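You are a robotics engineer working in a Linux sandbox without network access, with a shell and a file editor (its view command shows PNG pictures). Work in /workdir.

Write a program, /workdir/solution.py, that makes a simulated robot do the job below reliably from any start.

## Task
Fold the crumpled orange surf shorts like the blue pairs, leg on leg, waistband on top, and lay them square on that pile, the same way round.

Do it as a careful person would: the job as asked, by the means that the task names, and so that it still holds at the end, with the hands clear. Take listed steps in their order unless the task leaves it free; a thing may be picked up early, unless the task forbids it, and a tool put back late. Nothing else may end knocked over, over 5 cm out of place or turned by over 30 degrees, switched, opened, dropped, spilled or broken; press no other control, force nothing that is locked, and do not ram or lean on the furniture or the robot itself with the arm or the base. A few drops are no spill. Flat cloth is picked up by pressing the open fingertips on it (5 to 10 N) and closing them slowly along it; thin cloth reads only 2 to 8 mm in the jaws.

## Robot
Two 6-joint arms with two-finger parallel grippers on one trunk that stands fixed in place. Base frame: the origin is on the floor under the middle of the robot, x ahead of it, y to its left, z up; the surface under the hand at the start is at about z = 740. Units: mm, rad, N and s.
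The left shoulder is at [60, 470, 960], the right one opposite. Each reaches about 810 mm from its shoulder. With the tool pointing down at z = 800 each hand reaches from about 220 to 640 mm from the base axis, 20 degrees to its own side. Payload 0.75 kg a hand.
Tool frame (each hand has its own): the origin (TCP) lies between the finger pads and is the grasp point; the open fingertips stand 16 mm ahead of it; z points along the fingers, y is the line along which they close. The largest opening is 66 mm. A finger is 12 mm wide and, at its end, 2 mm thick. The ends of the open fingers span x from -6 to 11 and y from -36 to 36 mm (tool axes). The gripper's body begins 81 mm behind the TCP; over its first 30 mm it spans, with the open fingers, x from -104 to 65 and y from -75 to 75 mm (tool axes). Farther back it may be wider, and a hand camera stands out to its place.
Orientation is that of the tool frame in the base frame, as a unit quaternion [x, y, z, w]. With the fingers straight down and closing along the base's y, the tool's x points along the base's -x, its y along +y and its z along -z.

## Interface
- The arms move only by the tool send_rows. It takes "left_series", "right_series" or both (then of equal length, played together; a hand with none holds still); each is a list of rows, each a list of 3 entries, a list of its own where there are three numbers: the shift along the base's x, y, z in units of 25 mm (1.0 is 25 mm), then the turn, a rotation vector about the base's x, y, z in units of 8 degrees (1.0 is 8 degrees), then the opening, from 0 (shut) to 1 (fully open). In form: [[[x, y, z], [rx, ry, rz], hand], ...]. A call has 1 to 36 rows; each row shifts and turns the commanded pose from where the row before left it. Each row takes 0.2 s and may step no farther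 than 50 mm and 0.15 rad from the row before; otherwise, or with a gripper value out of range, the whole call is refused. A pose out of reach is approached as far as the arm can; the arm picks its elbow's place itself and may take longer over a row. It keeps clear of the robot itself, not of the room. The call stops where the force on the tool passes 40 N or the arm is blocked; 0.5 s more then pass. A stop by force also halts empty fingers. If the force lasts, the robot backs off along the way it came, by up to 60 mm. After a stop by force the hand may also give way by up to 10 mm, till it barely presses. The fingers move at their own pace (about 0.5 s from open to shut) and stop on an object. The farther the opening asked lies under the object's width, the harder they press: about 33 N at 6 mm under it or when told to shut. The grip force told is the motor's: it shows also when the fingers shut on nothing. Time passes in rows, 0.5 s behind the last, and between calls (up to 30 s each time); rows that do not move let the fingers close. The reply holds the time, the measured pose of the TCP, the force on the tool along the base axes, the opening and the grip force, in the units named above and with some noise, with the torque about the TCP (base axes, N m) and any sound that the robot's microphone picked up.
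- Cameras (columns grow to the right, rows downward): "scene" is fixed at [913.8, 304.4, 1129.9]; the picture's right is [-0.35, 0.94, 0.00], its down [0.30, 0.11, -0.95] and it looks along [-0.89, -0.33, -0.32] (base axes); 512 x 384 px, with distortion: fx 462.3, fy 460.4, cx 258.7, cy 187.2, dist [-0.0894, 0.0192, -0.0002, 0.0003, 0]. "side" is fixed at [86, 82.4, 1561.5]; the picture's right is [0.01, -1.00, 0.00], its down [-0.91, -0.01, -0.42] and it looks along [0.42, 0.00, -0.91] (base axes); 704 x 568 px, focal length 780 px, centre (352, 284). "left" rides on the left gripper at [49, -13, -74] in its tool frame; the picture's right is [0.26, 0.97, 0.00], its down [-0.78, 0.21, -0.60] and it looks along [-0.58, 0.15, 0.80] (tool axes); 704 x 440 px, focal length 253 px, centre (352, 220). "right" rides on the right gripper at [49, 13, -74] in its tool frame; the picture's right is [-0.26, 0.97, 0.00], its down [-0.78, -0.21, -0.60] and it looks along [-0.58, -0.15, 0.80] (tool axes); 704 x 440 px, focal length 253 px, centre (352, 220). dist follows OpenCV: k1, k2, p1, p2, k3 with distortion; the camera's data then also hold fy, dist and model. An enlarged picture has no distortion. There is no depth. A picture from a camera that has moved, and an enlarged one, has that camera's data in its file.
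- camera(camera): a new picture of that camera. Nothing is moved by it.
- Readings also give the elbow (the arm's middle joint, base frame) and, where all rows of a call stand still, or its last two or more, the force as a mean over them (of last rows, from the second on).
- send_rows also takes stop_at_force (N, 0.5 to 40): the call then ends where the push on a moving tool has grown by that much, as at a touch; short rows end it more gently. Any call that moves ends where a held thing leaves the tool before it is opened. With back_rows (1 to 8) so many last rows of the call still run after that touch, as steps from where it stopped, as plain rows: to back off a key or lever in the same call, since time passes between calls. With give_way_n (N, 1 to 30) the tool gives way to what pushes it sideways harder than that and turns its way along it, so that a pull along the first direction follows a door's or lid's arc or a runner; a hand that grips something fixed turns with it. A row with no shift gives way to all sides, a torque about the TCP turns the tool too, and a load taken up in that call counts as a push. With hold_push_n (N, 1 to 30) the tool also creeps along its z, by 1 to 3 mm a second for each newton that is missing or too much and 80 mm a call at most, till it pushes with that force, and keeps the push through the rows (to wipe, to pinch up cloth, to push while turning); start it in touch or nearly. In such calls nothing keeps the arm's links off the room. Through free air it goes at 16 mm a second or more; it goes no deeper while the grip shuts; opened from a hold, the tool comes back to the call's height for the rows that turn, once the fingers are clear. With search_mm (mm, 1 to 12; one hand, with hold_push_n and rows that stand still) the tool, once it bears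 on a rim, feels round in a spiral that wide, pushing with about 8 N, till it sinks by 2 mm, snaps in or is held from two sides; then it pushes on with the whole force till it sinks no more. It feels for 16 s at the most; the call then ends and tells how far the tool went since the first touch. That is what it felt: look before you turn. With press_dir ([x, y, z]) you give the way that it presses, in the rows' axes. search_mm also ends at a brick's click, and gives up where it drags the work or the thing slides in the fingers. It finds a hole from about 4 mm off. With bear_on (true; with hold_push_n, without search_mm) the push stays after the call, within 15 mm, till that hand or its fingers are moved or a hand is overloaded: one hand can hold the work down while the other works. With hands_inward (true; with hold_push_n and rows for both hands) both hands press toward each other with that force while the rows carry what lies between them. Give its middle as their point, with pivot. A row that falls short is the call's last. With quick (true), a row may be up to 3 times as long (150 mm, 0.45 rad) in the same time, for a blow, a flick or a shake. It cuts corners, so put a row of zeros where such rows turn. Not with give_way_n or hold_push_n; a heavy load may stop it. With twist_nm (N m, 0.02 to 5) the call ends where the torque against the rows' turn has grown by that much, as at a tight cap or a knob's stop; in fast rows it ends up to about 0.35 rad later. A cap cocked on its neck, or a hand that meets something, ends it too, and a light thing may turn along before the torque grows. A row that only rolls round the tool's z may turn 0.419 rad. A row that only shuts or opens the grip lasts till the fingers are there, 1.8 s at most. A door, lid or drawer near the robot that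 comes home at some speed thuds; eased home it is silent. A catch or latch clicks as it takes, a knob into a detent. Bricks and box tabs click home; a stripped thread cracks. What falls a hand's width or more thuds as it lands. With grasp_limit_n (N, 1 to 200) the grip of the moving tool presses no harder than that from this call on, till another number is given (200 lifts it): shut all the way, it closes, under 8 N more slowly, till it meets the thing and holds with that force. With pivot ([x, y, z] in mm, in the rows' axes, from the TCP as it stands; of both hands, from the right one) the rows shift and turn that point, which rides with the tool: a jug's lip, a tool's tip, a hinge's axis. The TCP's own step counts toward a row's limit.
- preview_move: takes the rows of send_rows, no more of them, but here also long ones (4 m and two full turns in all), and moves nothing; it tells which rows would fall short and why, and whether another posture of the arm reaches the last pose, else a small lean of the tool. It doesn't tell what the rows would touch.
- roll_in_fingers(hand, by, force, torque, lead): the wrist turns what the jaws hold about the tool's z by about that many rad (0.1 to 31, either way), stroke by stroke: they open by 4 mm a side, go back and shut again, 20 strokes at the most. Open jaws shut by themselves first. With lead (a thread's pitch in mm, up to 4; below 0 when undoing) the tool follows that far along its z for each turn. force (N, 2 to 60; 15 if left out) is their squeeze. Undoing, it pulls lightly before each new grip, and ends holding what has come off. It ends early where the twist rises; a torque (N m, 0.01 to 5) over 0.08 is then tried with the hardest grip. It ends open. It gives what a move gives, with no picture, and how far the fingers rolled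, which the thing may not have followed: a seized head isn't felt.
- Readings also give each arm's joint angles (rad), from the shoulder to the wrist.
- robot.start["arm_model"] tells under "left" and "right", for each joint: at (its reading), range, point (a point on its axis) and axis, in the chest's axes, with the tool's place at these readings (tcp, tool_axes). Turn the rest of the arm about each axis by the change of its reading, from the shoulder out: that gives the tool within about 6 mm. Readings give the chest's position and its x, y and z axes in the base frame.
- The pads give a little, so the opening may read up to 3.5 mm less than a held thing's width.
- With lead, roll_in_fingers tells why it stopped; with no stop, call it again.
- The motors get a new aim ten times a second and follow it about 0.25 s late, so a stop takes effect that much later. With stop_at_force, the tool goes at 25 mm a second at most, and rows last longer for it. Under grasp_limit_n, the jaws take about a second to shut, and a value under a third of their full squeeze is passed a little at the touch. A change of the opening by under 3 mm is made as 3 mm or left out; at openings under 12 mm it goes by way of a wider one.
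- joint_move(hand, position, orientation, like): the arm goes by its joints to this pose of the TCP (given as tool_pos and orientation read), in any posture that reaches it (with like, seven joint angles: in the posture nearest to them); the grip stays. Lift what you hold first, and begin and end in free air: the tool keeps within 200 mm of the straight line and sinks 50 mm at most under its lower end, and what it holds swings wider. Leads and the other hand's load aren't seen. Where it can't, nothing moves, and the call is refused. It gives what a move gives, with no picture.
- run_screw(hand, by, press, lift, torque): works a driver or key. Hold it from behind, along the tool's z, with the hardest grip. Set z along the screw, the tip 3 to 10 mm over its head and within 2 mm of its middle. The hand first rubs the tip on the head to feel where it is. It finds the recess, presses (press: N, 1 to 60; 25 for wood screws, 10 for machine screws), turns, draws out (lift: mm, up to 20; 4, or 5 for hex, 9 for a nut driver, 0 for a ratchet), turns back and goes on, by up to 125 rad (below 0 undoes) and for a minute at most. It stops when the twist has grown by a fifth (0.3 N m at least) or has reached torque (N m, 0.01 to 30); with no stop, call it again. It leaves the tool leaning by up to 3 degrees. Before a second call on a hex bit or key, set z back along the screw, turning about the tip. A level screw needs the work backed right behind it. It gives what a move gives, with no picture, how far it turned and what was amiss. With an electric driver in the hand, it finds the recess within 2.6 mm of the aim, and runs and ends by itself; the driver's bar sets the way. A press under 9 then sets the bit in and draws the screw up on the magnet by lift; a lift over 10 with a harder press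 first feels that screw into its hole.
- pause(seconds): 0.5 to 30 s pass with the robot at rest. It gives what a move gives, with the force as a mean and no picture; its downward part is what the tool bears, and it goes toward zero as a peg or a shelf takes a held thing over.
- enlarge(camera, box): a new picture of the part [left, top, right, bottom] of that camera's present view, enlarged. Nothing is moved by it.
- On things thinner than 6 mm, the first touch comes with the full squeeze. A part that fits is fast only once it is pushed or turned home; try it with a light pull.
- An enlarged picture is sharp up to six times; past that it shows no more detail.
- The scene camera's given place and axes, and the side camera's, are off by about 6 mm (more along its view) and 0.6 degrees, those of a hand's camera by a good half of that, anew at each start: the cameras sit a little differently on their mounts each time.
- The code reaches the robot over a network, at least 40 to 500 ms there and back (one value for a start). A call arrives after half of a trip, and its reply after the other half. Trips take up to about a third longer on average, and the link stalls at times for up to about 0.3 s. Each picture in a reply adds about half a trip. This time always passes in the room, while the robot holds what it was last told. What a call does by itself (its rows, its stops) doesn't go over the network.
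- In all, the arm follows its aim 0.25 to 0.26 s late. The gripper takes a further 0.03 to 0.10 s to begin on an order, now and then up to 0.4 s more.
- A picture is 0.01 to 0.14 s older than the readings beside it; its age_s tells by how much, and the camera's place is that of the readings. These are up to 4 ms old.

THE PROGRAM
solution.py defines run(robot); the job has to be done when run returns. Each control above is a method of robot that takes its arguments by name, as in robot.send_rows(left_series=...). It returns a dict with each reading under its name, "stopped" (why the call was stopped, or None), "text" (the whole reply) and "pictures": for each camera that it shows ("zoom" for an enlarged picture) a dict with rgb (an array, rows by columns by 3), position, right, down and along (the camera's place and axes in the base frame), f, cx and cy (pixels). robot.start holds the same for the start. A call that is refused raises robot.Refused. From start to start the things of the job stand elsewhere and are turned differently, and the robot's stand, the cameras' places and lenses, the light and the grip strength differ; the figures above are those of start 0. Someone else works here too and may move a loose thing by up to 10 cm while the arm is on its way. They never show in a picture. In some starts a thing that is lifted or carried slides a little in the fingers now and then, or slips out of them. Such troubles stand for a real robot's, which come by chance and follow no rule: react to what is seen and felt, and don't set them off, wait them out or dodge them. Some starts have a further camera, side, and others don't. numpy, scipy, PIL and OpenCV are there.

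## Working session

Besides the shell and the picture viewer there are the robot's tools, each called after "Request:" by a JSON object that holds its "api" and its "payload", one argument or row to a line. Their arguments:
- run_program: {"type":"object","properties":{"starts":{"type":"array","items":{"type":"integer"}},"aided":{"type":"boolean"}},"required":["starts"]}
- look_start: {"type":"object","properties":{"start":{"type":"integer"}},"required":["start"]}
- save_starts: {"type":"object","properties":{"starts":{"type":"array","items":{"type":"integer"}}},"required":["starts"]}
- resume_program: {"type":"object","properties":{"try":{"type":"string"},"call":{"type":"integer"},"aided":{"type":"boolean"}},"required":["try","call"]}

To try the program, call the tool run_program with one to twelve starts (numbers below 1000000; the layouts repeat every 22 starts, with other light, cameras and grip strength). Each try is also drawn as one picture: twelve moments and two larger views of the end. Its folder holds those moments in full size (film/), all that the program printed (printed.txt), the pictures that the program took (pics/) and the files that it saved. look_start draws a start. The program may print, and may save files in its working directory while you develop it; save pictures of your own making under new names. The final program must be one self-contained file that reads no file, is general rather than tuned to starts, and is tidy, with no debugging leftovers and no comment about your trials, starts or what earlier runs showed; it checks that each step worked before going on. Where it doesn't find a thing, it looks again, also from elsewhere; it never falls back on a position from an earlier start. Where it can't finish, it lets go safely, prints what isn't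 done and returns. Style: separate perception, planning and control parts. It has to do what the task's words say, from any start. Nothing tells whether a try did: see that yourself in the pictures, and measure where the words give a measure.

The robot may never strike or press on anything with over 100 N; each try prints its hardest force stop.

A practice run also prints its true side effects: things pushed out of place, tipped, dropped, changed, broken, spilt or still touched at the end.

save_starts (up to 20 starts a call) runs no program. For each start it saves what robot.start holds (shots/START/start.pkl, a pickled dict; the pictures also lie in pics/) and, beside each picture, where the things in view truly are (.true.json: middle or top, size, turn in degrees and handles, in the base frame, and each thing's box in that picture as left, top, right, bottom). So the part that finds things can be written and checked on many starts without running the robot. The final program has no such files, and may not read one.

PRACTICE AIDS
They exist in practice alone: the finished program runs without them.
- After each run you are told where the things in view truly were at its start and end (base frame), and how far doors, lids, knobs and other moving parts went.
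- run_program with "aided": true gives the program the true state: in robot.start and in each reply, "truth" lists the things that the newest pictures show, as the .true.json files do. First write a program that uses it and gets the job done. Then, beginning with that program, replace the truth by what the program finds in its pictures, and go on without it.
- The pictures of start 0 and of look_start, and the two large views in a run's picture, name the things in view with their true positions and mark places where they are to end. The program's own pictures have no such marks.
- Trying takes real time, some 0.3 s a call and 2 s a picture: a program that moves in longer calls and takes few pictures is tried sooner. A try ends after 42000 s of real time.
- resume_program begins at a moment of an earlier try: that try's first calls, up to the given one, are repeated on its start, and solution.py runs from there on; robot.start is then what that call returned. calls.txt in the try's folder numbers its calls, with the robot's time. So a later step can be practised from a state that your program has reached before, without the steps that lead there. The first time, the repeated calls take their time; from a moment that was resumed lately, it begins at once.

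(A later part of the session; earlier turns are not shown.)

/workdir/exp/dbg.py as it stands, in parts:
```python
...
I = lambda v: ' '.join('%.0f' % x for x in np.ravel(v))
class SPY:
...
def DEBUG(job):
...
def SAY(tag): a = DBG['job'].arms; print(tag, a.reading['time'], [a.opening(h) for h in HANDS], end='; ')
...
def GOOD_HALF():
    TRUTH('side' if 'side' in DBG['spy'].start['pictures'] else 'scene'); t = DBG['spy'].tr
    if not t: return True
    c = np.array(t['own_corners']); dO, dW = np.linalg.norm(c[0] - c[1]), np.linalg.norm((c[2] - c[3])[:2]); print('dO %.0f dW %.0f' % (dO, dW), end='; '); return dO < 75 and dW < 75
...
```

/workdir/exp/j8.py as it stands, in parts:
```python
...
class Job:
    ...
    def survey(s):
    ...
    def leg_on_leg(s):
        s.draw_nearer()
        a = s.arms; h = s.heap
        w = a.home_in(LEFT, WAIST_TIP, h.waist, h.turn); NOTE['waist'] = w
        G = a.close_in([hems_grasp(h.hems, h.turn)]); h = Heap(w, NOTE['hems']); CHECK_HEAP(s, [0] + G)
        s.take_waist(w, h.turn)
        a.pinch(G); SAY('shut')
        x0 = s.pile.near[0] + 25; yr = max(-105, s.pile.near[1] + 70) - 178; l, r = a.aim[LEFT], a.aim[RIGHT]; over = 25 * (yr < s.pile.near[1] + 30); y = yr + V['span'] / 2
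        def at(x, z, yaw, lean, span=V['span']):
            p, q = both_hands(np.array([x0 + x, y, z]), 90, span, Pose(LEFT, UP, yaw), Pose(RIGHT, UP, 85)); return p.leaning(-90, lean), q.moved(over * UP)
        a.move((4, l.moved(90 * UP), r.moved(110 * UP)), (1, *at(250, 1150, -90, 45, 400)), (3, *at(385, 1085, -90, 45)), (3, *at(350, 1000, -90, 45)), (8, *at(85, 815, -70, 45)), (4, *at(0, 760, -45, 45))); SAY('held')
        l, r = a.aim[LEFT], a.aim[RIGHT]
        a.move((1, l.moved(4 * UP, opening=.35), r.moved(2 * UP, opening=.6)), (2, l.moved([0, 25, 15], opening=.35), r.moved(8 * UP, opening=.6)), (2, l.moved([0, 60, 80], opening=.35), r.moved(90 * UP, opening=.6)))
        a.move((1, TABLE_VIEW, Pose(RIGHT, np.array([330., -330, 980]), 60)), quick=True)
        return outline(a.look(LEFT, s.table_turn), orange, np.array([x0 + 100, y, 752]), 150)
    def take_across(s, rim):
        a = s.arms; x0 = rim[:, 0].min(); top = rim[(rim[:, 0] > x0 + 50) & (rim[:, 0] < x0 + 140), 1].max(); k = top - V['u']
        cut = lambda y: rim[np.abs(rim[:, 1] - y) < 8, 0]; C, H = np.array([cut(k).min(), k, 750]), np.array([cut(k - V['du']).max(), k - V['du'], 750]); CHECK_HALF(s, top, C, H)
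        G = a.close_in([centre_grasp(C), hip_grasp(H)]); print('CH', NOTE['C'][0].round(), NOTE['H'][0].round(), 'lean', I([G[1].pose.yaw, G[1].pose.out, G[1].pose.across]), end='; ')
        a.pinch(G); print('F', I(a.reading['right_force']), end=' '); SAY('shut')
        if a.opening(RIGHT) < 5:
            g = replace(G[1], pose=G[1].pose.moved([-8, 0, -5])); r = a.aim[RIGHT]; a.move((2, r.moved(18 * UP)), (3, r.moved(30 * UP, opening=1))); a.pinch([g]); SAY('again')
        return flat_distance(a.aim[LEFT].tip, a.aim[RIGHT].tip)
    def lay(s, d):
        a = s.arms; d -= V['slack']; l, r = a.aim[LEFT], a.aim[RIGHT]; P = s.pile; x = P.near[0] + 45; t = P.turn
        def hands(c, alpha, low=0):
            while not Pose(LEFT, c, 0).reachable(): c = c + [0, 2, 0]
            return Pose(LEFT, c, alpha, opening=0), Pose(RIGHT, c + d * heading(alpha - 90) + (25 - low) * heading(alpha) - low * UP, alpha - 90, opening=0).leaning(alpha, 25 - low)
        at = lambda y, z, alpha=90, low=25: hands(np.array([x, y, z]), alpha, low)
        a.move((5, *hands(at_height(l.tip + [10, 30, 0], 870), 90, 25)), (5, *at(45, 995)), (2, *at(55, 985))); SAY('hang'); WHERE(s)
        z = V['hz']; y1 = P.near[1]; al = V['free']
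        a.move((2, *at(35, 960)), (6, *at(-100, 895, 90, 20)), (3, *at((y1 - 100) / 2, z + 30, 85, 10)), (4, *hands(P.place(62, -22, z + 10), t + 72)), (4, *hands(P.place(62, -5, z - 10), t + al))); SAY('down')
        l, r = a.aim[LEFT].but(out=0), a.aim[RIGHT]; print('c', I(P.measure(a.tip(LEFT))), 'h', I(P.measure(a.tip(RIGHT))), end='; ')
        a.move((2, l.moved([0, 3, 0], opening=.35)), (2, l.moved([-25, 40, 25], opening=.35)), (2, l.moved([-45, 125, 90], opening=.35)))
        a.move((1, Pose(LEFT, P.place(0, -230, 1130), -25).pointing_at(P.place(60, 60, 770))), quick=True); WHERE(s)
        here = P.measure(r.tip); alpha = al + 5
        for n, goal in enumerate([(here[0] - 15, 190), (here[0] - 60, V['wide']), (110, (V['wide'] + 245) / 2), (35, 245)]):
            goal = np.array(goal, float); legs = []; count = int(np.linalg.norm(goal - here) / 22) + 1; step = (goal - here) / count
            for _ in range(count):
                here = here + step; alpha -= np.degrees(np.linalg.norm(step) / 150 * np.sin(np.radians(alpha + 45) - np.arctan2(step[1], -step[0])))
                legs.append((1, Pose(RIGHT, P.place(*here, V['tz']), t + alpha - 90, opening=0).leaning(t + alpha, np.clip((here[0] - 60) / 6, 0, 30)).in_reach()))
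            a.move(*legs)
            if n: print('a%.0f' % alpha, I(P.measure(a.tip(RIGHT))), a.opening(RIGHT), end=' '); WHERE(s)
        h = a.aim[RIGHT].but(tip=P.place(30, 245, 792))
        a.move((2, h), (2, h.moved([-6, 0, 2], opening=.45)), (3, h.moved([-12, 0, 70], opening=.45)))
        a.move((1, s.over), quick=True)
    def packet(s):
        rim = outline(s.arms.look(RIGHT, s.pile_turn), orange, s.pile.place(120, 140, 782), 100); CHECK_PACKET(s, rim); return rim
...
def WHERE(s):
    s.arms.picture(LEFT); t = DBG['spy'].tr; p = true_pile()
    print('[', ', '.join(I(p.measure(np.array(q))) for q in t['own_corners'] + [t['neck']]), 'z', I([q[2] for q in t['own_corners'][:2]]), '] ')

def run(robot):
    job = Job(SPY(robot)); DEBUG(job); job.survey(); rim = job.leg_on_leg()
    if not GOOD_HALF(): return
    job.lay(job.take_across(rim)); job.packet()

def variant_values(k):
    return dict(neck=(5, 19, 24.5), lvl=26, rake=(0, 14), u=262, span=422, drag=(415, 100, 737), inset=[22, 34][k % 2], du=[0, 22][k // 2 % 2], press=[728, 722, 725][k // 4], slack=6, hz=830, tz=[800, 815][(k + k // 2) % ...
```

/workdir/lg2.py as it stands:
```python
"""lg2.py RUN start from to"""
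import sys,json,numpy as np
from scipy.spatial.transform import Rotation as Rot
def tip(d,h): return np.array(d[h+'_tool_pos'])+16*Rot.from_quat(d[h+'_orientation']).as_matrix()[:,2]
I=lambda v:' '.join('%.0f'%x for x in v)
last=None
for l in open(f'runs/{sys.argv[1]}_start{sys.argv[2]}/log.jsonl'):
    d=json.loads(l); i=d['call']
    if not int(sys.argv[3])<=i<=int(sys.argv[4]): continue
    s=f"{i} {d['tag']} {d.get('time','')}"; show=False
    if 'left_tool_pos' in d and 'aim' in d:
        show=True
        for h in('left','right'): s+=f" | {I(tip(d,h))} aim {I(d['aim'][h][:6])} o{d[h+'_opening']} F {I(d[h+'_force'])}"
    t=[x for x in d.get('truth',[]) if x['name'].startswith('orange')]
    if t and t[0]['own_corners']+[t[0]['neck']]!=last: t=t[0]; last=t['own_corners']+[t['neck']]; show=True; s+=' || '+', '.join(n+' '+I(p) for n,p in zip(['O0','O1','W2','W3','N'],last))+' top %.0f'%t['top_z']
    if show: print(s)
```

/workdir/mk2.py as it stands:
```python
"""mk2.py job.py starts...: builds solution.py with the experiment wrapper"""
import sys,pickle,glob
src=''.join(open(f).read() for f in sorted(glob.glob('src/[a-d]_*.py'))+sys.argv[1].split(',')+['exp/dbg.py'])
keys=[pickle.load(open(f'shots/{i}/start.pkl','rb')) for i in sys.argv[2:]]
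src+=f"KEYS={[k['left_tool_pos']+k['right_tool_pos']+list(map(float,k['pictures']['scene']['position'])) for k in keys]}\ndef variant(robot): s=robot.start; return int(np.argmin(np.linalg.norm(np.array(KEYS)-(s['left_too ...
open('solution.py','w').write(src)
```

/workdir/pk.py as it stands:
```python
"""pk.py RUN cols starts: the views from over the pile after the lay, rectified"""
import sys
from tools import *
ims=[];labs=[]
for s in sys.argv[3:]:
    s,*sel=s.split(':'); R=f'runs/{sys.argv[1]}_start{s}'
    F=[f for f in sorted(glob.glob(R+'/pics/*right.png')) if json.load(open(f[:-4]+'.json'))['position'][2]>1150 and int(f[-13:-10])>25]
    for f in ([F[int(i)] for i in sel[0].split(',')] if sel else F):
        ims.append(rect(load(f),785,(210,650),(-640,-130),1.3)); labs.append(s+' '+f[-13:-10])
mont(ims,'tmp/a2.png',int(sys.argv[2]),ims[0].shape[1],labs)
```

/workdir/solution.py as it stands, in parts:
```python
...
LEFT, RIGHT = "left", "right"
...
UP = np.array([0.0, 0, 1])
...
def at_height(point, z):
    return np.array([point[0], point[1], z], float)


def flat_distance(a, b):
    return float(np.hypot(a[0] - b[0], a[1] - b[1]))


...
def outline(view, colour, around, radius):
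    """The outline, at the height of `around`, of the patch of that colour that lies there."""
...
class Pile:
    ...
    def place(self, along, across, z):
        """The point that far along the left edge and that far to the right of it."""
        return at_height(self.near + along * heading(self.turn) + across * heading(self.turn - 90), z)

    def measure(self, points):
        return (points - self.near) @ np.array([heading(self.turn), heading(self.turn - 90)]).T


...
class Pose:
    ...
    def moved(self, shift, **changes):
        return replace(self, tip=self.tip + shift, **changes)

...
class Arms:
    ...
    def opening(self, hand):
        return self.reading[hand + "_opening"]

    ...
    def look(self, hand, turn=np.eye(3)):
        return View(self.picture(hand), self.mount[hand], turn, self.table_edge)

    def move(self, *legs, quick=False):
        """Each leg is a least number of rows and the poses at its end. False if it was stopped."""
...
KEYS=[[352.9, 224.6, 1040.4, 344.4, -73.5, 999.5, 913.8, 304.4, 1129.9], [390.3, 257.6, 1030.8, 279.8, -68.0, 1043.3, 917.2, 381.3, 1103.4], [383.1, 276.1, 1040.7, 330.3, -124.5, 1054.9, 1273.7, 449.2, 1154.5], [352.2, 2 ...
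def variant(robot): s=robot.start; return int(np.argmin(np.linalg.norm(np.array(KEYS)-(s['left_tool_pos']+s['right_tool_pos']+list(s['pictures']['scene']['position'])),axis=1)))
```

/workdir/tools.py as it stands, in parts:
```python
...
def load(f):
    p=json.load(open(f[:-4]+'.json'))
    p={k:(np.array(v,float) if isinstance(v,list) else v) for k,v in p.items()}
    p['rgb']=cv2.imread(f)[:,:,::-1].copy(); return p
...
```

View /workdir/tmp/m1.png

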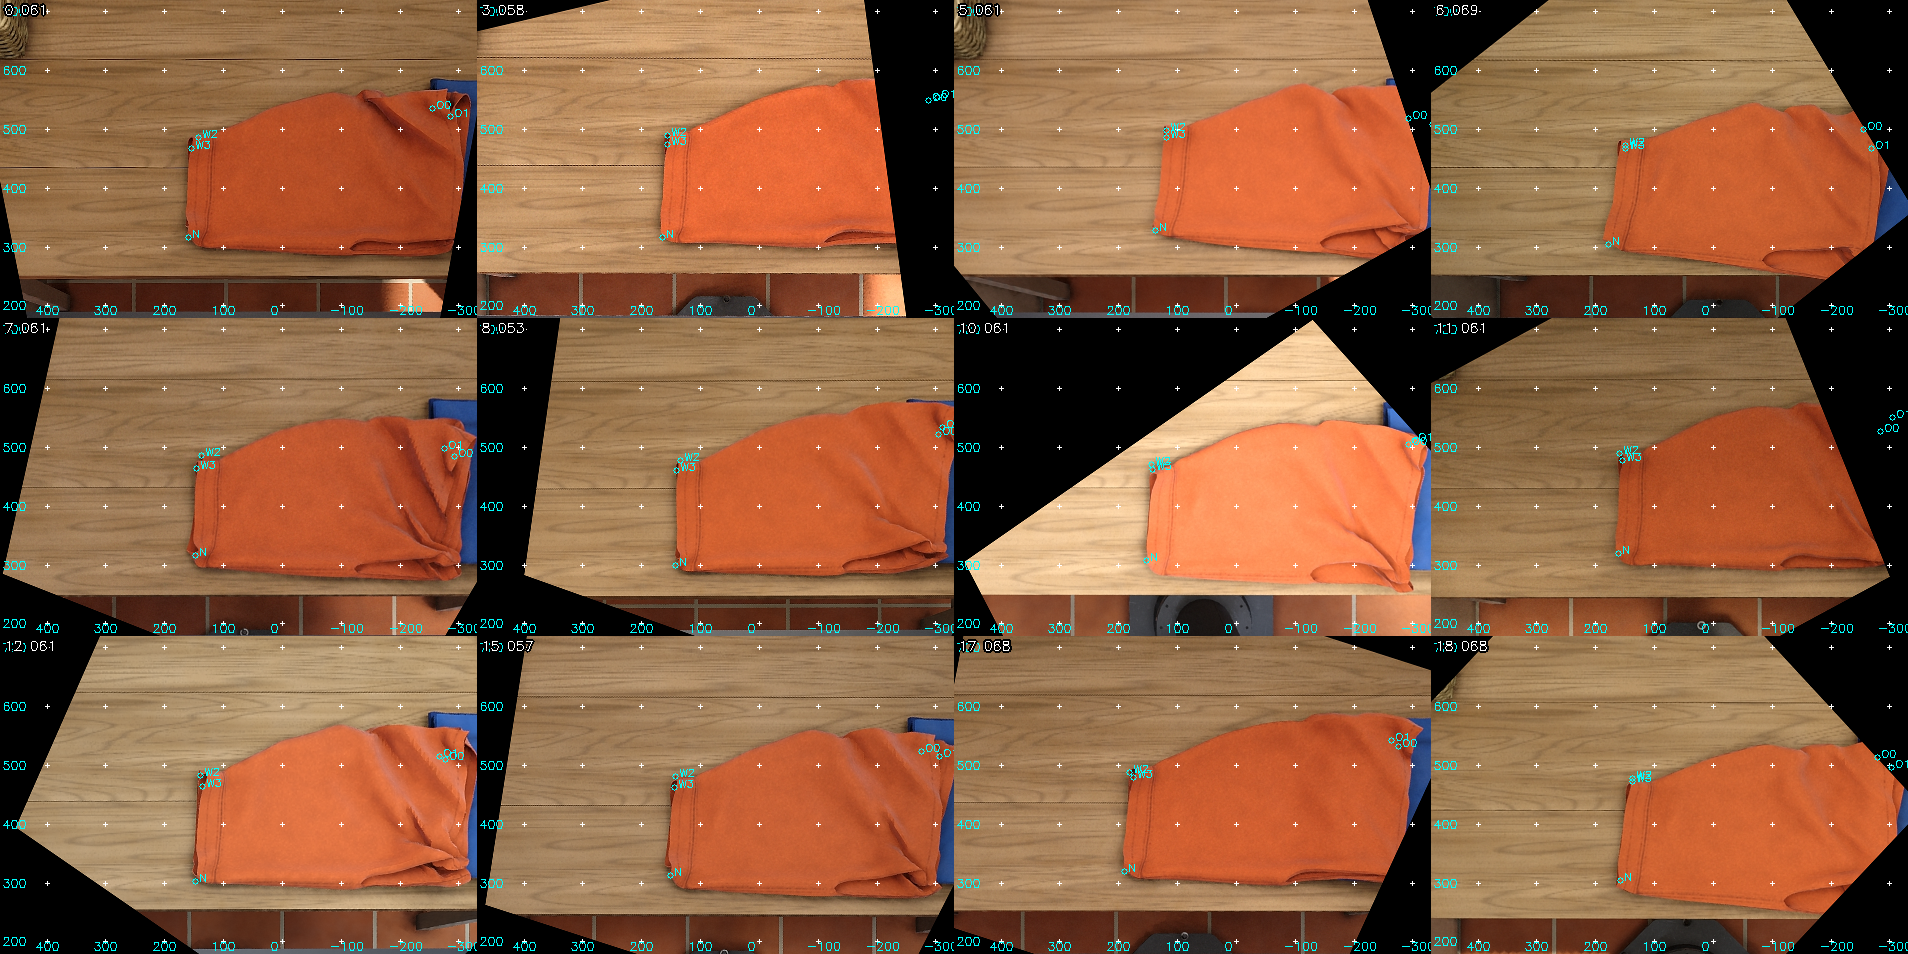

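```bash
cd /workdir && cp exp/j8.py exp/j9.py && python - <<'E'
s=open('exp/j9.py').read()
s=s.replace("""        return outline(a.look(LEFT, s.table_turn), orange, np.array([x0 + 100, y, 752]), 150)
    def take_across(s, rim):
        a = s.arms; x0""","""        s.middle = np.array([x0 + 100, y, 752]); CHECKPOINT(s, 'half')
    def take_across(s):
        rim = outline(s.arms.look(LEFT, s.table_turn), orange, s.middle, 150)
        a = s.arms; x0""")
a=s.index("        if a.opening(RIGHT) < 5:"); b=s.index("        return flat_distance(a.aim[LEFT].tip")
s=s[:a]+s[b:]
s=s.replace("""a.move((5, *hands(at_height(l.tip + [10, 30, 0], 870), 90, 25)), (5, *at(45, 995)), (2, *at(55, 985))); SAY('hang'); WHERE(s)""",
"""way = (l.tip - r.tip) * [1, 1, 0] / (d + V['slack']); a.move((2, l.moved(22 * UP), r.moved(way * V['slack'] + 28 * UP)), (3, l.moved(75 * UP), r.moved(way * V['slack'] + 80 * UP))); SAY('up')
        a.move((3, *hands(at_height(l.tip + [10, 30, 0], 880), 90, 25)), (5, *at(55, 1030)), (2, *at(65, 1010))); SAY('hang'); WHERE(s)""")
s=s.replace("a.move((2, *at(35, 960)), (6, *at(-100, 895, 90, 20))","a.move((2, *at(45, 975)), (6, *at(-100, 900, 90, 20))")
s=s.replace("""            a.move(*legs)
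            if n: print('a%.0f' % alpha, I(P.measure(a.tip(RIGHT))), a.opening(RIGHT), end=' '); WHERE(s)""","""            a.move(*legs)
            if n == 2: print(a.opening(RIGHT), end=' '); WHERE(s)""")
s=s.replace("(35, 245)]","(32, 245)]").replace("P.place(30, 245, 792)","P.place(28, 245, 792)")
s=s.replace("print('c', I(P.measure(a.tip(LEFT))), 'h', I(P.measure(a.tip(RIGHT))), end='; ')","pass").replace("P.place(60, 60, 770))), quick=True); WHERE(s)","P.place(60, 60, 770))), quick=True)")
a=s.index("def run(robot):")
s=s[:a]+'''def run(robot):
    job = Job(SPY(robot)); DEBUG(job)
    if not RESTORE(job):
        job.survey(); job.leg_on_leg()
        if not GOOD_HALF(): return
    job.lay(job.take_across()); job.packet()

def variant_values(k):
    return dict(neck=(5, 19, 24.5), lvl=26, rake=(0, 14), u=240, span=422, drag=(415, 100, 737), inset=34, du=[35, 50][k // 2 % 2], press=[721, 713][k % 2], slack=[15, 28, 40][k // 4], hz=830, tz=805, free=55, wide=255)
'''
open('exp/j9.py','w').write(s)
d=open('exp/dbg.py').read()
d+='''
import pickle, os, base64
def PLAIN(v):
    if isinstance(v, (Pose, Pile)): return ('obj', type(v).__name__, dict(v.__dict__))
    return {k: PLAIN(x) for k, x in v.items()} if isinstance(v, dict) else v
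def REBUILD(v):
    if isinstance(v, tuple) and v and isinstance(v[0], str) and v[0] == 'obj': return globals()[v[1]](**v[2])
    return {k: REBUILD(x) for k, x in v.items()} if isinstance(v, dict) else v
def CHECKPOINT(s, name):
    a = s.arms; spy = DBG['spy']
    st = dict(key=a.reading['left_tool_pos'] + a.reading['right_tool_pos'], time=a.reading['time'], name=name, blue=spy.blue, tr=spy.tr, arms={k: getattr(a, k) for k in ('aim', 'mount', 'table_edge')},
              job={k: v for k, v in s.__dict__.items() if k not in ('arms', 'robot', 'first', 'view', 'heap')})
    open(f'state_{name}.b64', 'w').write(base64.b64encode(pickle.dumps(PLAIN(st))).decode()); print(f'<{name} {spy.n - 1}>', end=' ')
def RESTORE(job):
    spy = DBG['spy']; r = spy.start
    if r['time'] < 5: return None
    st = min([REBUILD(pickle.loads(base64.b64decode(b))) for b in STATES], key=lambda st: np.linalg.norm(np.subtract(st['key'], r['left_tool_pos'] + r['right_tool_pos'])) + abs(st['time'] - r['time']))
    job.arms.__dict__.update(st['arms']); job.__dict__.update(st['job']); spy.blue = st['blue']; spy.tr = st['tr']; print('from', st['name'], 'dt %.1f' % (r['time'] - st['time']), end='; '); return st['name']
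'''
open('exp/dbg.py','w').write(d)
open('mk2.py','w').write('''"""mk2.py job.py starts... [@RUN:name]: builds solution.py with the experiment wrapper"""
import sys,pickle,glob
src=''.join(open(f).read() for f in sorted(glob.glob('src/[a-d]_*.py'))+sys.argv[1].split(',')+['exp/dbg.py'])
keys=[pickle.load(open(f'shots/{i}/start.pkl','rb')) for i in sys.argv[2:] if i[0]!='@']
states=[open(f).read() for a in sys.argv[2:] if a[0]=='@' for f in glob.glob('runs/%s_start*/state_%s.b64'%tuple(a[1:].split(':')))]
src+=f"STATES={states}\\nKEYS={[k['left_tool_pos']+k['right_tool_pos']+list(map(float,k['pictures']['scene']['position'])) for k in keys]}\\ndef variant(robot): s=robot.start; return int.from_bytes(os.urandom(2),'big') if s['time']>5 else int(np.argmin(np.linalg.norm(np.array(KEYS)-(s['left_tool_pos']+s['right_tool_pos']+list(s['pictures']['scene']['position'])),axis=1)))\\n"
open('solution.py','w').write(src)
''')
E
python mk2.py exp/j9.py 0 3 5 6 7 8 10 11 12 15 17 18 && python dry4.py 0 3 5 17 18 2>&1 | grep -E "PLAN|==|Error|error|line" | cut -c1-220; head -3 runs/021_start0/calls.txt; sed -n 50,56p runs/021_start0/calls.txt | cut -c1-150; python lg2.py 021 0 49 55 | cut -c1-40; grep -n PINCHES exp/j7.py | head -1
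```

```text
== start 0
== start 3
== start 5
== start 17
== start 18
1 1.7 s send_rows
2 1.9 s camera
3 2.2 s camera
50 56.7 s send_rows
51 56.9 s camera
52 57.3 s camera
53 60.6 s send_rows
54 60.8 s camera
55 61.1 s camera
56 62.6 s send_rows
49 move 54.9 | 314 199 838 aim 318 199 8
50 move 56.7 | 248 400 1201 aim 250 400 
53 move 60.6 | 304 -54 824 aim 308 -60 8
42:PINCHES = dict(A=(0, 731, 22, 30, 0, 6), B=(6, 731, 22, 30, 0, 6), C=(0, 720, 22, 30, 0, 6), D=(0, 729, 48, 15, 0, 6), E=(12, 729, 22, 30, 20, 6), F=(3, 726, 22, 33, 0, 14))
```

Request:
{"api": "run_program", "payload": {
  "starts": [0,3,5,6,7,8,10,11,12,15,17,18],
  "aided": true
}}

```text
start 0: the program ran to its end; ended at 92 s after 73 calls; force stops 0; side effects: none; picture: runs/022_start0/film.png
truly, at the start (base frame, mm): orange surf shorts middle [443.0, 123.0, 767.0], its own corners (two of the hem, then the upper outer ends) [[492.0, 92.0, 741.0], [467.0, 214.0, 741.0], [479.0, 158.0, 753.0], [531.0, 136.0, 741.0]], the middle of its top edge [446.0, 265.0, 773.0], 24% lying open; folded blue shorts middle [436.0, -410.0, 764.0], turned -89.0 degrees; folded blue shorts middle [428.0, -413.0, 748.0], turned -91.0 degrees
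truly, at the end (base frame, mm): orange surf shorts middle [423.0, -397.0, 784.0], its own corners (two of the hem, then the upper outer ends) [[503.0, -521.0, 774.0], [517.0, -549.0, 774.0], [566.0, -457.0, 779.0], [558.0, -446.0, 807.0]], the middle of its top edge [560.0, -276.0, 798.0], 29% lying open
variant 0; pile err -1 1 , -2 -0 cam 6; | d 19 (0 1 1) 4.2 shut 45.9 [4.2, 4.8]; held 53.7 [3.8, 4.2]; <half 50> dO 18 dW 19; top err 13 CH 303 570 -65; CH 292.0 562.0 lean 0 5 -4; F -4 -1 15 shut 66.7 [6.6, 8.3]; up 68.4 [3.4, 7.7]; hang 71.2 [3.4, 7.4]; [ 286 -295, 296 -328, 186 -341, 167 -391, 13 -344 z 808 788 ] 
down 76.2 [3.4, 7.4]; 7.4 [ 272 219, 296 234, 316 135, 312 129, 255 -36 z 752 753 ] 

seen 6 299 12 307 | O0 204 271, O1 218 299, W2 268 208, W3 260 197, N 265 27 top 822 t 91.3;

start 3: the program ran to its end; ended at 79 s after 69 calls; force stops 0; side effects: none; picture: runs/022_start3/film.png
truly, at the start (base frame, mm): orange surf shorts middle [474.0, 66.0, 767.0], its own corners (two of the hem, then the upper outer ends) [[513.0, 24.0, 741.0], [522.0, 148.0, 741.0], [519.0, 90.0, 753.0], [562.0, 54.0, 741.0]], the middle of its top edge [516.0, 203.0, 773.0], 24% lying open; folded blue shorts middle [436.0, -360.0, 764.0], turned -89.0 degrees; folded blue shorts middle [428.0, -363.0, 748.0], turned -91.0 degrees
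truly, at the end (base frame, mm): orange surf shorts middle [411.0, -322.0, 783.0], its own corners (two of the hem, then the upper outer ends) [[473.0, -461.0, 773.0], [487.0, -477.0, 780.0], [569.0, -358.0, 777.0], [556.0, -361.0, 811.0]], the middle of its top edge [549.0, -188.0, 792.0], 30% lying open
variant 1; pile err -4 18 , 3 11 cam 2; | d 19 (2 2 1) 5.3 shut 36.1 [5.3, 7.6]; held 43.6 [5.0, 2.2]; <half 46> dO 24 dW 16; top err 2 CH 306 582 -68; CH 294.0 579.0 lean 0 8 -6; F -6 -2 19 shut 55.3 [7.8, 10.4]; up 57.4 [3.4, 7.0]; hang 60.0 [3.4, 7.0]; [ 303 -251, 309 -287, 165 -292, 162 -344, 4 -295 z 802 792 ] 
down 64.6 [3.4, 6.7]; 6.7 [ 255 217, 272 225, 313 89, 306 97, 245 -61 z 773 784 ] 

seen -9 294 -26 284 | O0 174 260, O1 188 276, W2 272 159, W3 259 162, N 255 -12 top 818 t 78.5;

start 5: the program ran to its end; ended at 94 s after 74 calls; force stops 0; side effects: none; picture: runs/022_start5/film.png
truly, at the start (base frame, mm): orange surf shorts middle [480.0, 6.0, 767.0], its own corners (two of the hem, then the upper outer ends) [[526.0, -30.0, 741.0], [514.0, 94.0, 741.0], [520.0, 37.0, 753.0], [570.0, 9.0, 741.0]], the middle of its top edge [499.0, 147.0, 773.0], 24% lying open; folded blue shorts middle [436.0, -410.0, 764.0], turned -89.0 degrees; folded blue shorts middle [428.0, -413.0, 748.0], turned -91.0 degrees
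truly, at the end (base frame, mm): orange surf shorts middle [412.0, -394.0, 785.0], its own corners (two of the hem, then the upper outer ends) [[439.0, -537.0, 783.0], [496.0, -531.0, 780.0], [547.0, -450.0, 774.0], [557.0, -456.0, 799.0]], the middle of its top edge [549.0, -279.0, 790.0], 27% lying open
variant 2; pile err -4 12 , 1 5 cam 2; | d 19 (-2 0 -0) 4.6 shut 47.8 [4.6, 8.1]; held 55.4 [4.1, 4.1]; <half 51> dO 42 dW 10; top err 9 CH 280 550 -79; CH 275.0 549.0 lean 0 0 -0; F -6 -1 16 shut 69.5 [9.6, 9.6]; up 71.2 [7.2, 8.4]; hang 73.9 [7.2, 7.0]; [ 302 -306, 283 -299, 186 -328, 184 -372, 20 -342 z 836 780 ] 
down 78.9 [4.1, 7.0]; 7.0 [ 228 245, 278 223, 298 129, 315 135, 249 -32 z 783 767 ] 

seen -5 284 12 298 | O0 140 286, O1 197 281, W2 249 200, W3 259 207, N 254 29 top 819 t 94.0;

start 6: the program ran to its end; ended at 105 s after 79 calls; force stops 0; side effects: none; picture: runs/022_start6/film.png
truly, at the start (base frame, mm): orange surf shorts middle [447.0, 39.0, 767.0], its own corners (two of the hem, then the upper outer ends) [[496.0, 9.0, 741.0], [471.0, 130.0, 741.0], [483.0, 74.0, 753.0], [535.0, 52.0, 741.0]], the middle of its top edge [450.0, 181.0, 773.0], 24% lying open
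truly, at the end (base frame, mm): orange surf shorts middle [408.0, -378.0, 784.0], its own corners (two of the hem, then the upper outer ends) [[453.0, -519.0, 779.0], [529.0, -483.0, 781.0], [532.0, -437.0, 775.0], [543.0, -456.0, 803.0]], the middle of its top edge [546.0, -278.0, 807.0], 29% lying open
variant 3; pile err -12 10 , 1 10 cam 5; | d 19 (-5 1 -3) 4.9 shut 56.2 [4.2, 4.2]; held 64.1 [4.2, 3.8]; <half 56> dO 45 dW 6; top err 12 CH 278 551 -57; CH 271.0 552.0 lean 0 2 -1; F 4 7 16 shut 78.3 [6.3, 6.6]; up 80.0 [2.1, 4.5]; hang 82.9 [2.1, 4.2]; [ 297 -282, 241 -293, 185 -306, 200 -356, 20 -342 z 833 747 ] 
down 88.2 [2.1, 4.2]; 4.2 [ 236 222, 292 160, 286 120, 301 137, 249 -38 z 780 763 ] 

seen -5 280 -16 281 | O0 154 268, O1 231 233, W2 235 187, W3 245 206, N 251 28 top 812 t 104.0;

start 7: the program ran to its end; ended at 93 s after 73 calls; force stops 0; side effects: none; picture: runs/022_start7/film.png
truly, at the start (base frame, mm): orange surf shorts middle [488.0, 18.0, 767.0], its own corners (two of the hem, then the upper outer ends) [[536.0, -14.0, 741.0], [515.0, 108.0, 741.0], [525.0, 51.0, 753.0], [576.0, 28.0, 741.0]], the middle of its top edge [496.0, 160.0, 773.0], 24% lying open; folded blue shorts middle [436.0, -410.0, 764.0], turned -89.0 degrees; folded blue shorts middle [428.0, -413.0, 748.0], turned -91.0 degrees
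truly, at the end (base frame, mm): orange surf shorts middle [430.0, -291.0, 776.0], its own corners (two of the hem, then the upper outer ends) [[516.0, -459.0, 785.0], [421.0, -246.0, 742.0], [546.0, -130.0, 743.0], [560.0, -379.0, 792.0]], the middle of its top edge [510.0, -206.0, 780.0], 34% lying open
variant 4; pile err 9 2 , 7 -6 cam 4; | d 19 (5 2 12) 3.5 shut 46.0 [3.5, 6.3]; held 53.9 [3.1, 5.7]; <half 50> dO 24 dW 25; top err 15 CH 273 543 -73; CH 281.0 560.0 lean 0 2 -1; F -2 -1 15 shut 67.5 [4.3, 8.5]; up 69.2 [4.2, 7.9]; hang 72.0 [4.2, 7.7]; [ 270 -264, 53 -200, 117 -335, 168 -398, 8 -370 z 805 764 ] 
down 76.8 [3.9, 7.9]; 6.6 [ 278 168, 127 -7, 254 -121, 297 81, 205 -72 z 783 742 ] 

seen 3 273 -124 263 | O0 218 209, O1 127 -6, W2 254 -120, W3 264 130, N 217 -44 top 835 t 92.1;

start 8: the program ran to its end; ended at 78 s after 67 calls; force stops 0; side effects: none; picture: runs/022_start8/film.png
truly, at the start (base frame, mm): orange surf shorts middle [451.0, 93.0, 767.0], its own corners (two of the hem, then the upper outer ends) [[491.0, 52.0, 741.0], [497.0, 176.0, 741.0], [495.0, 118.0, 753.0], [539.0, 84.0, 741.0]], the middle of its top edge [489.0, 231.0, 773.0], 24% lying open; folded blue shorts middle [436.0, -410.0, 764.0], turned -89.0 degrees; folded blue shorts middle [428.0, -413.0, 748.0], turned -91.0 degrees
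truly, at the end (base frame, mm): orange surf shorts middle [424.0, -378.0, 784.0], its own corners (two of the hem, then the upper outer ends) [[465.0, -539.0, 783.0], [484.0, -526.0, 785.0], [584.0, -420.0, 779.0], [576.0, -416.0, 807.0]], the middle of its top edge [565.0, -248.0, 800.0], 29% lying open
variant 5; pile err 6 13 , 10 4 cam 2; | d 19 (2 2 -0) 6.1 shut 35.8 [6.1, 6.5]; held 43.5 [3.1, 6.1]; <half 44> dO 27 dW 19; top err 2 CH 266 530 -95; CH 279.0 550.0 lean 0 0 -0; F 2 4 18 shut 55.0 [5.8, 7.8]; up 57.1 [4.1, 7.1]; hang 59.7 [4.1, 6.8]; [ 309 -259, 293 -274, 163 -328, 156 -369, 0 -324 z 834 824 ] 
down 64.4 [4.1, 6.8]; 7.1 [ 259 245, 272 226, 321 97, 330 97, 259 -61 z 776 776 ] 

seen 8 319 -19 295 | O0 166 288, O1 185 275, W2 287 171, W3 279 167, N 271 -1 top 815 t 78.3;

start 10: the program ran to its end; ended at 98 s after 68 calls; force stops 0; side effects: none; picture: runs/022_start10/film.png
truly, at the start (base frame, mm): orange surf shorts middle [464.0, 24.0, 767.0], its own corners (two of the hem, then the upper outer ends) [[505.0, -16.0, 741.0], [507.0, 108.0, 741.0], [507.0, 51.0, 753.0], [553.0, 18.0, 741.0]], the middle of its top edge [498.0, 163.0, 773.0], 24% lying open
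truly, at the end (base frame, mm): orange surf shorts middle [426.0, -390.0, 784.0], its own corners (two of the hem, then the upper outer ends) [[475.0, -537.0, 781.0], [514.0, -523.0, 784.0], [576.0, -440.0, 779.0], [580.0, -429.0, 807.0]], the middle of its top edge [563.0, -265.0, 798.0], 29% lying open
variant 6; pile err 7 0 , 4 -6 cam 2; | d 19 (3 1 7) 4.0 shut 47.6 [4.0, 6.4]; held 55.5 [3.6, 6.0]; <half 45> dO 25 dW 20; top err 13 CH 282 548 -82; CH 284.0 554.0 lean 0 0 -0; F 0 1 16 shut 70.7 [4.0, 10.6]; up 72.7 [3.8, 6.8]; hang 75.5 [3.8, 6.8]; [ 299 -274, 290 -287, 177 -336, 160 -378, 9 -339 z 832 794 ] 
down 80.6 [3.6, 6.8]; 6.6 [ 259 246, 283 219, 312 121, 330 112, 256 -40 z 770 754 ] 

seen 3 308 -2 296 | O0 176 286, O1 215 273, W2 278 191, W3 283 180, N 269 16 top 815 t 96.9;

start 11: the program ran to its end; ended at 50 s after 49 calls; force stops 0; side effects: none; picture: runs/022_start11/film.png
truly, at the start (base frame, mm): orange surf shorts middle [469.0, 63.0, 767.0], its own corners (two of the hem, then the upper outer ends) [[505.0, 19.0, 741.0], [520.0, 143.0, 741.0], [514.0, 85.0, 753.0], [556.0, 48.0, 741.0]], the middle of its top edge [516.0, 198.0, 773.0], 24% lying open; folded blue shorts middle [436.0, -410.0, 764.0], turned -89.0 degrees; folded blue shorts middle [428.0, -413.0, 748.0], turned -91.0 degrees
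truly, at the end (base frame, mm): orange surf shorts middle [489.0, -56.0, 756.0], its own corners (two of the hem, then the upper outer ends) [[566.0, -109.0, 742.0], [575.0, -306.0, 773.0], [498.0, 109.0, 741.0], [486.0, 169.0, 755.0]], the middle of its top edge [320.0, 148.0, 764.0], 54% lying open; folded blue shorts middle [436.0, -410.0, 764.0], turned -89.0 degrees; folded blue shorts middle [428.0, -413.0, 748.0], turned -91.0 degrees
variant 7; pile err 0 7 , 2 2 cam 2; | d 19 (1 -1 2) 6.5 shut 38.8 [6.5, 4.6]; held 46.5 [2.7, 1.9]; <half 48> dO 200 dW 61;

start 12: the program ran to its end; ended at 92 s after 68 calls; force stops 0; side effects: none; picture: runs/022_start12/film.png
truly, at the start (base frame, mm): orange surf shorts middle [491.0, 3.0, 767.0], its own corners (two of the hem, then the upper outer ends) [[534.0, -34.0, 741.0], [529.0, 90.0, 741.0], [532.0, 32.0, 753.0], [580.0, 2.0, 741.0]], the middle of its top edge [517.0, 144.0, 773.0], 24% lying open; folded blue shorts middle [436.0, -410.0, 764.0], turned -89.0 degrees; folded blue shorts middle [428.0, -413.0, 748.0], turned -91.0 degrees
truly, at the end (base frame, mm): orange surf shorts middle [435.0, -379.0, 783.0], its own corners (two of the hem, then the upper outer ends) [[478.0, -513.0, 774.0], [501.0, -534.0, 784.0], [581.0, -431.0, 776.0], [582.0, -429.0, 807.0]], the middle of its top edge [578.0, -263.0, 800.0], 29% lying open
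variant 8; pile err 13 11 , 14 -6 cam 2; | d 19 (3 1 6) 3.5 shut 45.0 [3.5, 6.2]; held 52.5 [3.2, 6.0]; <half 45> dO 18 dW 21; top err -1 CH 277 545 -93; CH 270.0 549.0 lean 0 0 -0; F -3 -4 15 shut 66.2 [8.5, 6.9]; up 67.9 [6.9, 6.4]; hang 70.9 [7.1, 6.2]; [ 304 -289, 304 -323, 162 -331, 162 -379, 10 -355 z 828 793 ] 
down 76.0 [6.9, 6.2]; 6.2 [ 258 222, 280 238, 313 118, 335 114, 274 -46 z 770 761 ] 

seen 23 320 -6 296 | O0 179 262, O1 202 284, W2 284 182, W3 285 180, N 284 14 top 815 t 91.6;

start 15: the program ran to its end; ended at 78 s after 67 calls; force stops 0; side effects: none; picture: runs/022_start15/film.png
truly, at the start (base frame, mm): orange surf shorts middle [465.0, 72.0, 767.0], its own corners (two of the hem, then the upper outer ends) [[511.0, 37.0, 741.0], [497.0, 160.0, 741.0], [504.0, 103.0, 753.0], [554.0, 77.0, 741.0]], the middle of its top edge [481.0, 213.0, 773.0], 24% lying open; folded blue shorts middle [436.0, -410.0, 764.0], turned -89.0 degrees; folded blue shorts middle [428.0, -413.0, 748.0], turned -91.0 degrees
truly, at the end (base frame, mm): orange surf shorts middle [427.0, -290.0, 775.0], its own corners (two of the hem, then the upper outer ends) [[498.0, -486.0, 787.0], [438.0, -243.0, 742.0], [565.0, -157.0, 745.0], [554.0, -372.0, 798.0]], the middle of its top edge [503.0, -198.0, 782.0], 34% lying open
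variant 9; pile err 6 4 , 7 -2 cam 2; | d 19 (3 1 5) 7.0 shut 36.1 [3.4, 6.2]; held 43.7 [3.2, 5.2]; <half 44> dO 16 dW 22; top err 17 CH 276 549 -72; CH 286.0 575.0 lean 0 6 -5; F -2 -3 17 shut 55.3 [4.0, 4.2]; up 56.9 [3.4, 3.6]; hang 59.5 [3.4, 3.6]; [ 279 -276, 103 -197, 121 -347, 144 -391, -8 -326 z 804 773 ] 
down 64.0 [3.4, 3.6]; 3.6 [ 270 191, 144 -8, 271 -92, 290 71, 193 -83 z 787 742 ] 

seen 1 271 -117 265 | O0 200 236, O1 144 -8, W2 272 -92, W3 258 123, N 210 -52 top 822 t 78.3;

start 17: the program ran to its end; ended at 112 s after 79 calls; force stops 0; side effects: none; picture: runs/022_start17/film.png
truly, at the start (base frame, mm): orange surf shorts middle [437.0, 127.0, 767.0], its own corners (two of the hem, then the upper outer ends) [[483.0, 91.0, 741.0], [472.0, 215.0, 741.0], [477.0, 157.0, 753.0], [526.0, 129.0, 741.0]], the middle of its top edge [457.0, 268.0, 773.0], 24% lying open; folded blue shorts middle [436.0, -310.0, 764.0], turned -89.0 degrees; folded blue shorts middle [428.0, -313.0, 748.0], turned -91.0 degrees
truly, at the end (base frame, mm): orange surf shorts middle [406.0, -262.0, 782.0], its own corners (two of the hem, then the upper outer ends) [[492.0, -389.0, 774.0], [495.0, -399.0, 797.0], [575.0, -260.0, 779.0], [559.0, -269.0, 811.0]], the middle of its top edge [516.0, -107.0, 754.0], 29% lying open
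variant 10; pile err 5 1 , 1 -4 cam 2; | d 19 (1 1 -1) 7.4 shut 61.5 [7.4, 8.7]; held 69.6 [5.0, 3.7]; <half 56> dO 30 dW 11; top err -2 CH 318 602 -53; CH 298.0 580.0 lean 0 8 -6; F -7 -3 12 shut 84.9 [7.8, 8.4]; up 86.8 [3.7, 7.8]; hang 89.7 [3.7, 7.4]; [ 283 -185, 303 -212, 127 -266, 136 -301, -15 -255 z 817 810 ] 
down 95.0 [3.7, 7.1]; 6.8 [ 262 201, 267 208, 304 52, 292 64, 198 -78 z 774 797 ] 

seen -36 285 -38 279 | O0 194 238, O1 196 249, W2 279 111, W3 263 120, N 223 -43 top 817 t 111.6;

start 18: the program ran to its end; ended at 108 s after 79 calls; force stops 0; side effects: none; picture: runs/022_start18/film.png
truly, at the start (base frame, mm): orange surf shorts middle [476.0, 23.0, 767.0], its own corners (two of the hem, then the upper outer ends) [[518.0, -17.0, 741.0], [519.0, 108.0, 741.0], [519.0, 50.0, 753.0], [565.0, 17.0, 741.0]], the middle of its top edge [509.0, 162.0, 773.0], 24% lying open; folded blue shorts middle [436.0, -410.0, 764.0], turned -89.0 degrees; folded blue shorts middle [428.0, -413.0, 748.0], turned -91.0 degrees
truly, at the end (base frame, mm): orange surf shorts middle [401.0, -339.0, 781.0], its own corners (two of the hem, then the upper outer ends) [[472.0, -486.0, 777.0], [580.0, -368.0, 782.0], [554.0, -297.0, 787.0], [537.0, -389.0, 795.0]], the middle of its top edge [489.0, -213.0, 783.0], 31% lying open
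variant 11; pile err -10 12 , 3 10 cam 5; | d 19 (-2 -1 0) 4.3 shut 59.1 [4.3, 4.3]; held 66.8 [4.3, 3.9]; <half 56> dO 38 dW 3; top err 11 CH 283 557 -67; CH 273.0 548.0 lean 0 0 -0; F -0 2 19 shut 81.4 [4.3, 6.6]; up 83.8 [4.3, 3.9]; hang 86.6 [3.9, 3.5]; [ 263 -311, 220 -306, 118 -330, 153 -373, -14 -389 z 815 748 ] 
down 91.9 [3.5, 3.5]; 3.5 [ 243 188, 301 47, 268 -14, 278 80, 181 -74 z 777 751 ] 

seen -29 298 -56 272 | O0 174 235, O1 284 119, W2 259 48, W3 240 139, N 195 -38 top 811 t 107.7;
```

```bash
cd /workdir && python pk.py 022 4 0 3 5 6 7 8 10 12 15 17 18
```

```text
(no output)
```

View /workdir/tmp/a2.png

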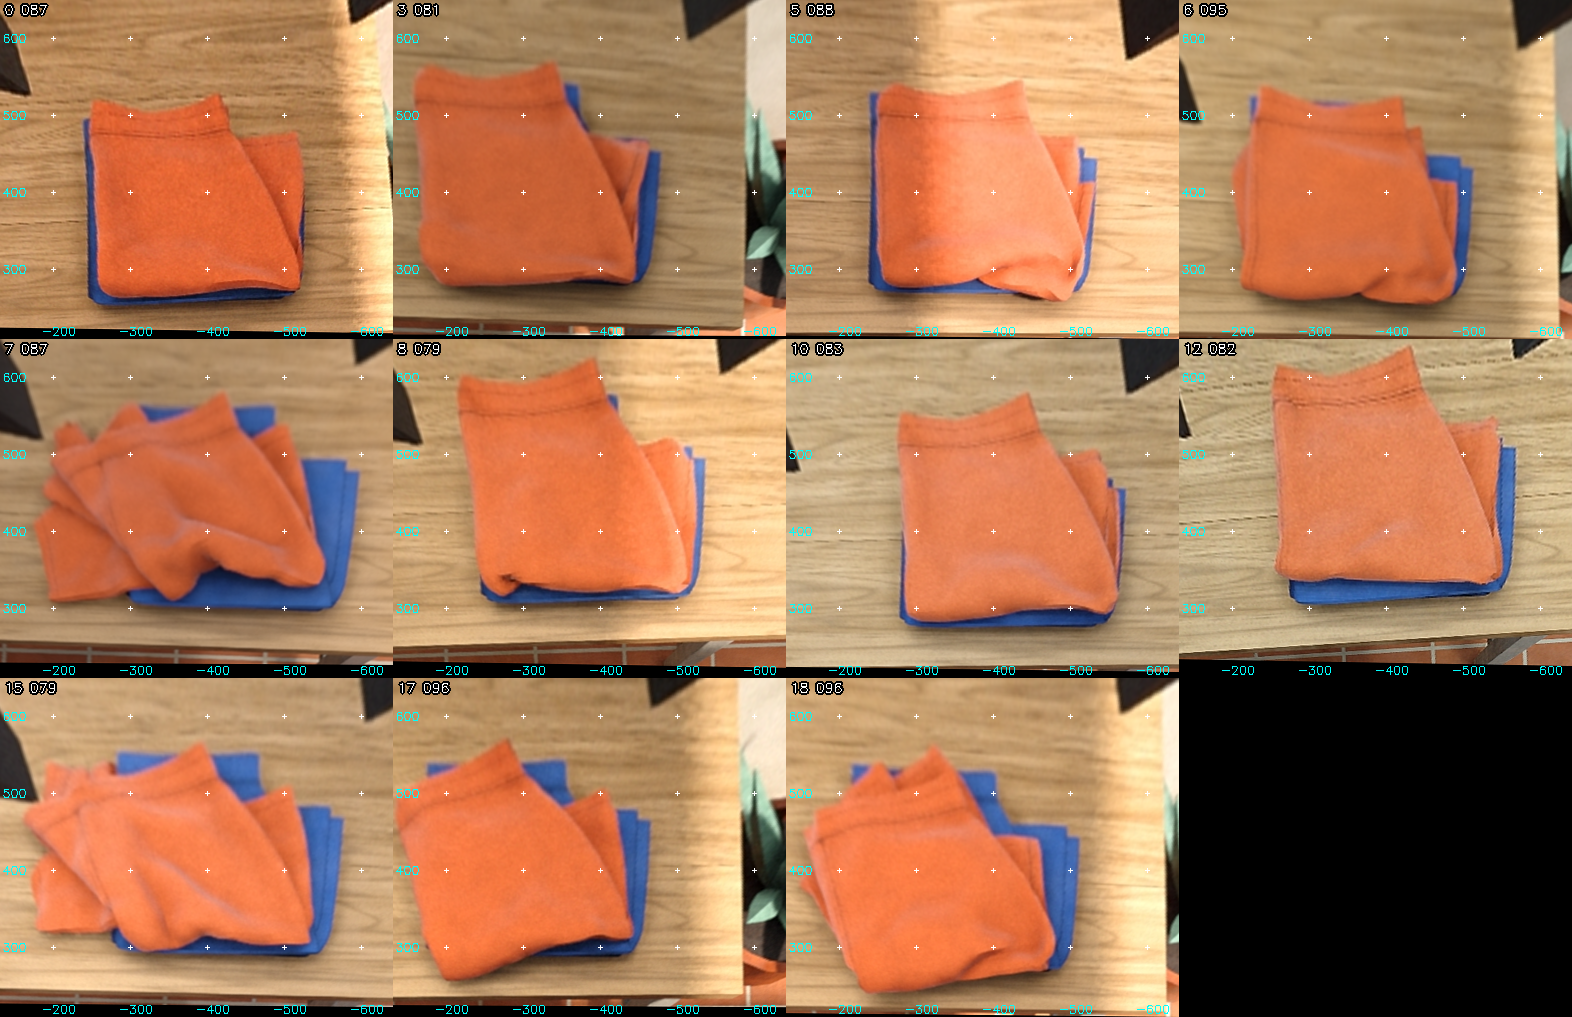

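```bash
cd /workdir && sed -i 's/inset=34, du=\[35, 50\]\[k \/\/ 2 % 2\], press=\[721, 713\]\[k % 2\], slack=\[15, 28, 40\]\[k \/\/ 4\]/inset=56, du=40, press=718, slack=15/' exp/j9.py && tail -1 exp/j9.py && python mk2.py exp/j9.py 0 @022:half
```

```text
    return dict(neck=(5, 19, 24.5), lvl=26, rake=(0, 14), u=240, span=422, drag=(415, 100, 737), inset=56, du=40, press=718, slack=15, hz=830, tz=805, free=55, wide=255)
```

Request:
{"api": "resume_program", "payload": {
  "try": "022_start7",
  "call": 50,
  "aided": true
}}

```text
start 7: the program ran to its end; ended at 93 s after 22 calls; force stops 0; side effects: none; picture: runs/023_start7/film.png
truly, at the start (base frame, mm): orange surf shorts middle [488.0, 18.0, 767.0], its own corners (two of the hem, then the upper outer ends) [[536.0, -14.0, 741.0], [515.0, 108.0, 741.0], [525.0, 51.0, 753.0], [576.0, 28.0, 741.0]], the middle of its top edge [496.0, 160.0, 773.0], 24% lying open; folded blue shorts middle [436.0, -410.0, 764.0], turned -89.0 degrees; folded blue shorts middle [428.0, -413.0, 748.0], turned -91.0 degrees
truly, at the end (base frame, mm): orange surf shorts middle [425.0, -295.0, 770.0], its own corners (two of the hem, then the upper outer ends) [[491.0, -533.0, 785.0], [365.0, -214.0, 741.0], [536.0, -80.0, 746.0], [571.0, -441.0, 793.0]], the middle of its top edge [563.0, -262.0, 777.0], 47% lying open
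variant 43248; from half dt 0.0; top err 15 CH 272 543 -73; CH 282.0 562.0 lean 0 0 -0; F -1 -1 17 shut 67.2 [4.2, 5.0]; up 69.2 [4.1, 4.3]; hang 71.9 [4.1, 4.2]; [ 295 -301, 46 -160, 124 -366, 167 -384, 9 -378 z 810 767 ] 
down 76.9 [3.9, 4.3]; 4.3 [ 276 239, 71 -39, 245 -166, 320 131, 261 -31 z 776 741 ] 

seen -61 287 -157 298 | O0 192 282, O1 71 -39, W2 245 -170, W3 273 192, N 269 13 top 818 t 92.5;
```

Request:
{"api": "resume_program", "payload": {
  "try": "022_start15",
  "call": 44,
  "aided": true
}}

```text
start 15: the program ran to its end; ended at 79 s after 22 calls; force stops 0; side effects: none; picture: runs/024_start15/film.png
truly, at the start (base frame, mm): orange surf shorts middle [465.0, 72.0, 767.0], its own corners (two of the hem, then the upper outer ends) [[511.0, 37.0, 741.0], [497.0, 160.0, 741.0], [504.0, 103.0, 753.0], [554.0, 77.0, 741.0]], the middle of its top edge [481.0, 213.0, 773.0], 24% lying open; folded blue shorts middle [436.0, -410.0, 764.0], turned -89.0 degrees; folded blue shorts middle [428.0, -413.0, 748.0], turned -91.0 degrees
truly, at the end (base frame, mm): orange surf shorts middle [428.0, -291.0, 769.0], its own corners (two of the hem, then the upper outer ends) [[484.0, -547.0, 790.0], [415.0, -183.0, 746.0], [521.0, -69.0, 748.0], [570.0, -438.0, 801.0]], the middle of its top edge [559.0, -258.0, 774.0], 46% lying open
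variant 3451; from half dt 0.0; top err 17 CH 276 551 -72; CH 287.0 573.0 lean 0 0 -0; F -5 -4 16 shut 55.3 [4.2, 10.4]; up 56.9 [3.4, 4.2]; hang 59.5 [3.4, 4.2]; [ 303 -283, 75 -207, 113 -336, 162 -393, 1 -356 z 820 772 ] 
down 64.2 [3.4, 4.2]; 4.2 [ 270 257, 122 -69, 213 -195, 325 135, 268 -28 z 757 746 ] 

seen -7 291 -163 304 | O0 185 296, O1 122 -69, W2 230 -181, W3 272 189, N 265 9 top 823 t 78.4;
```

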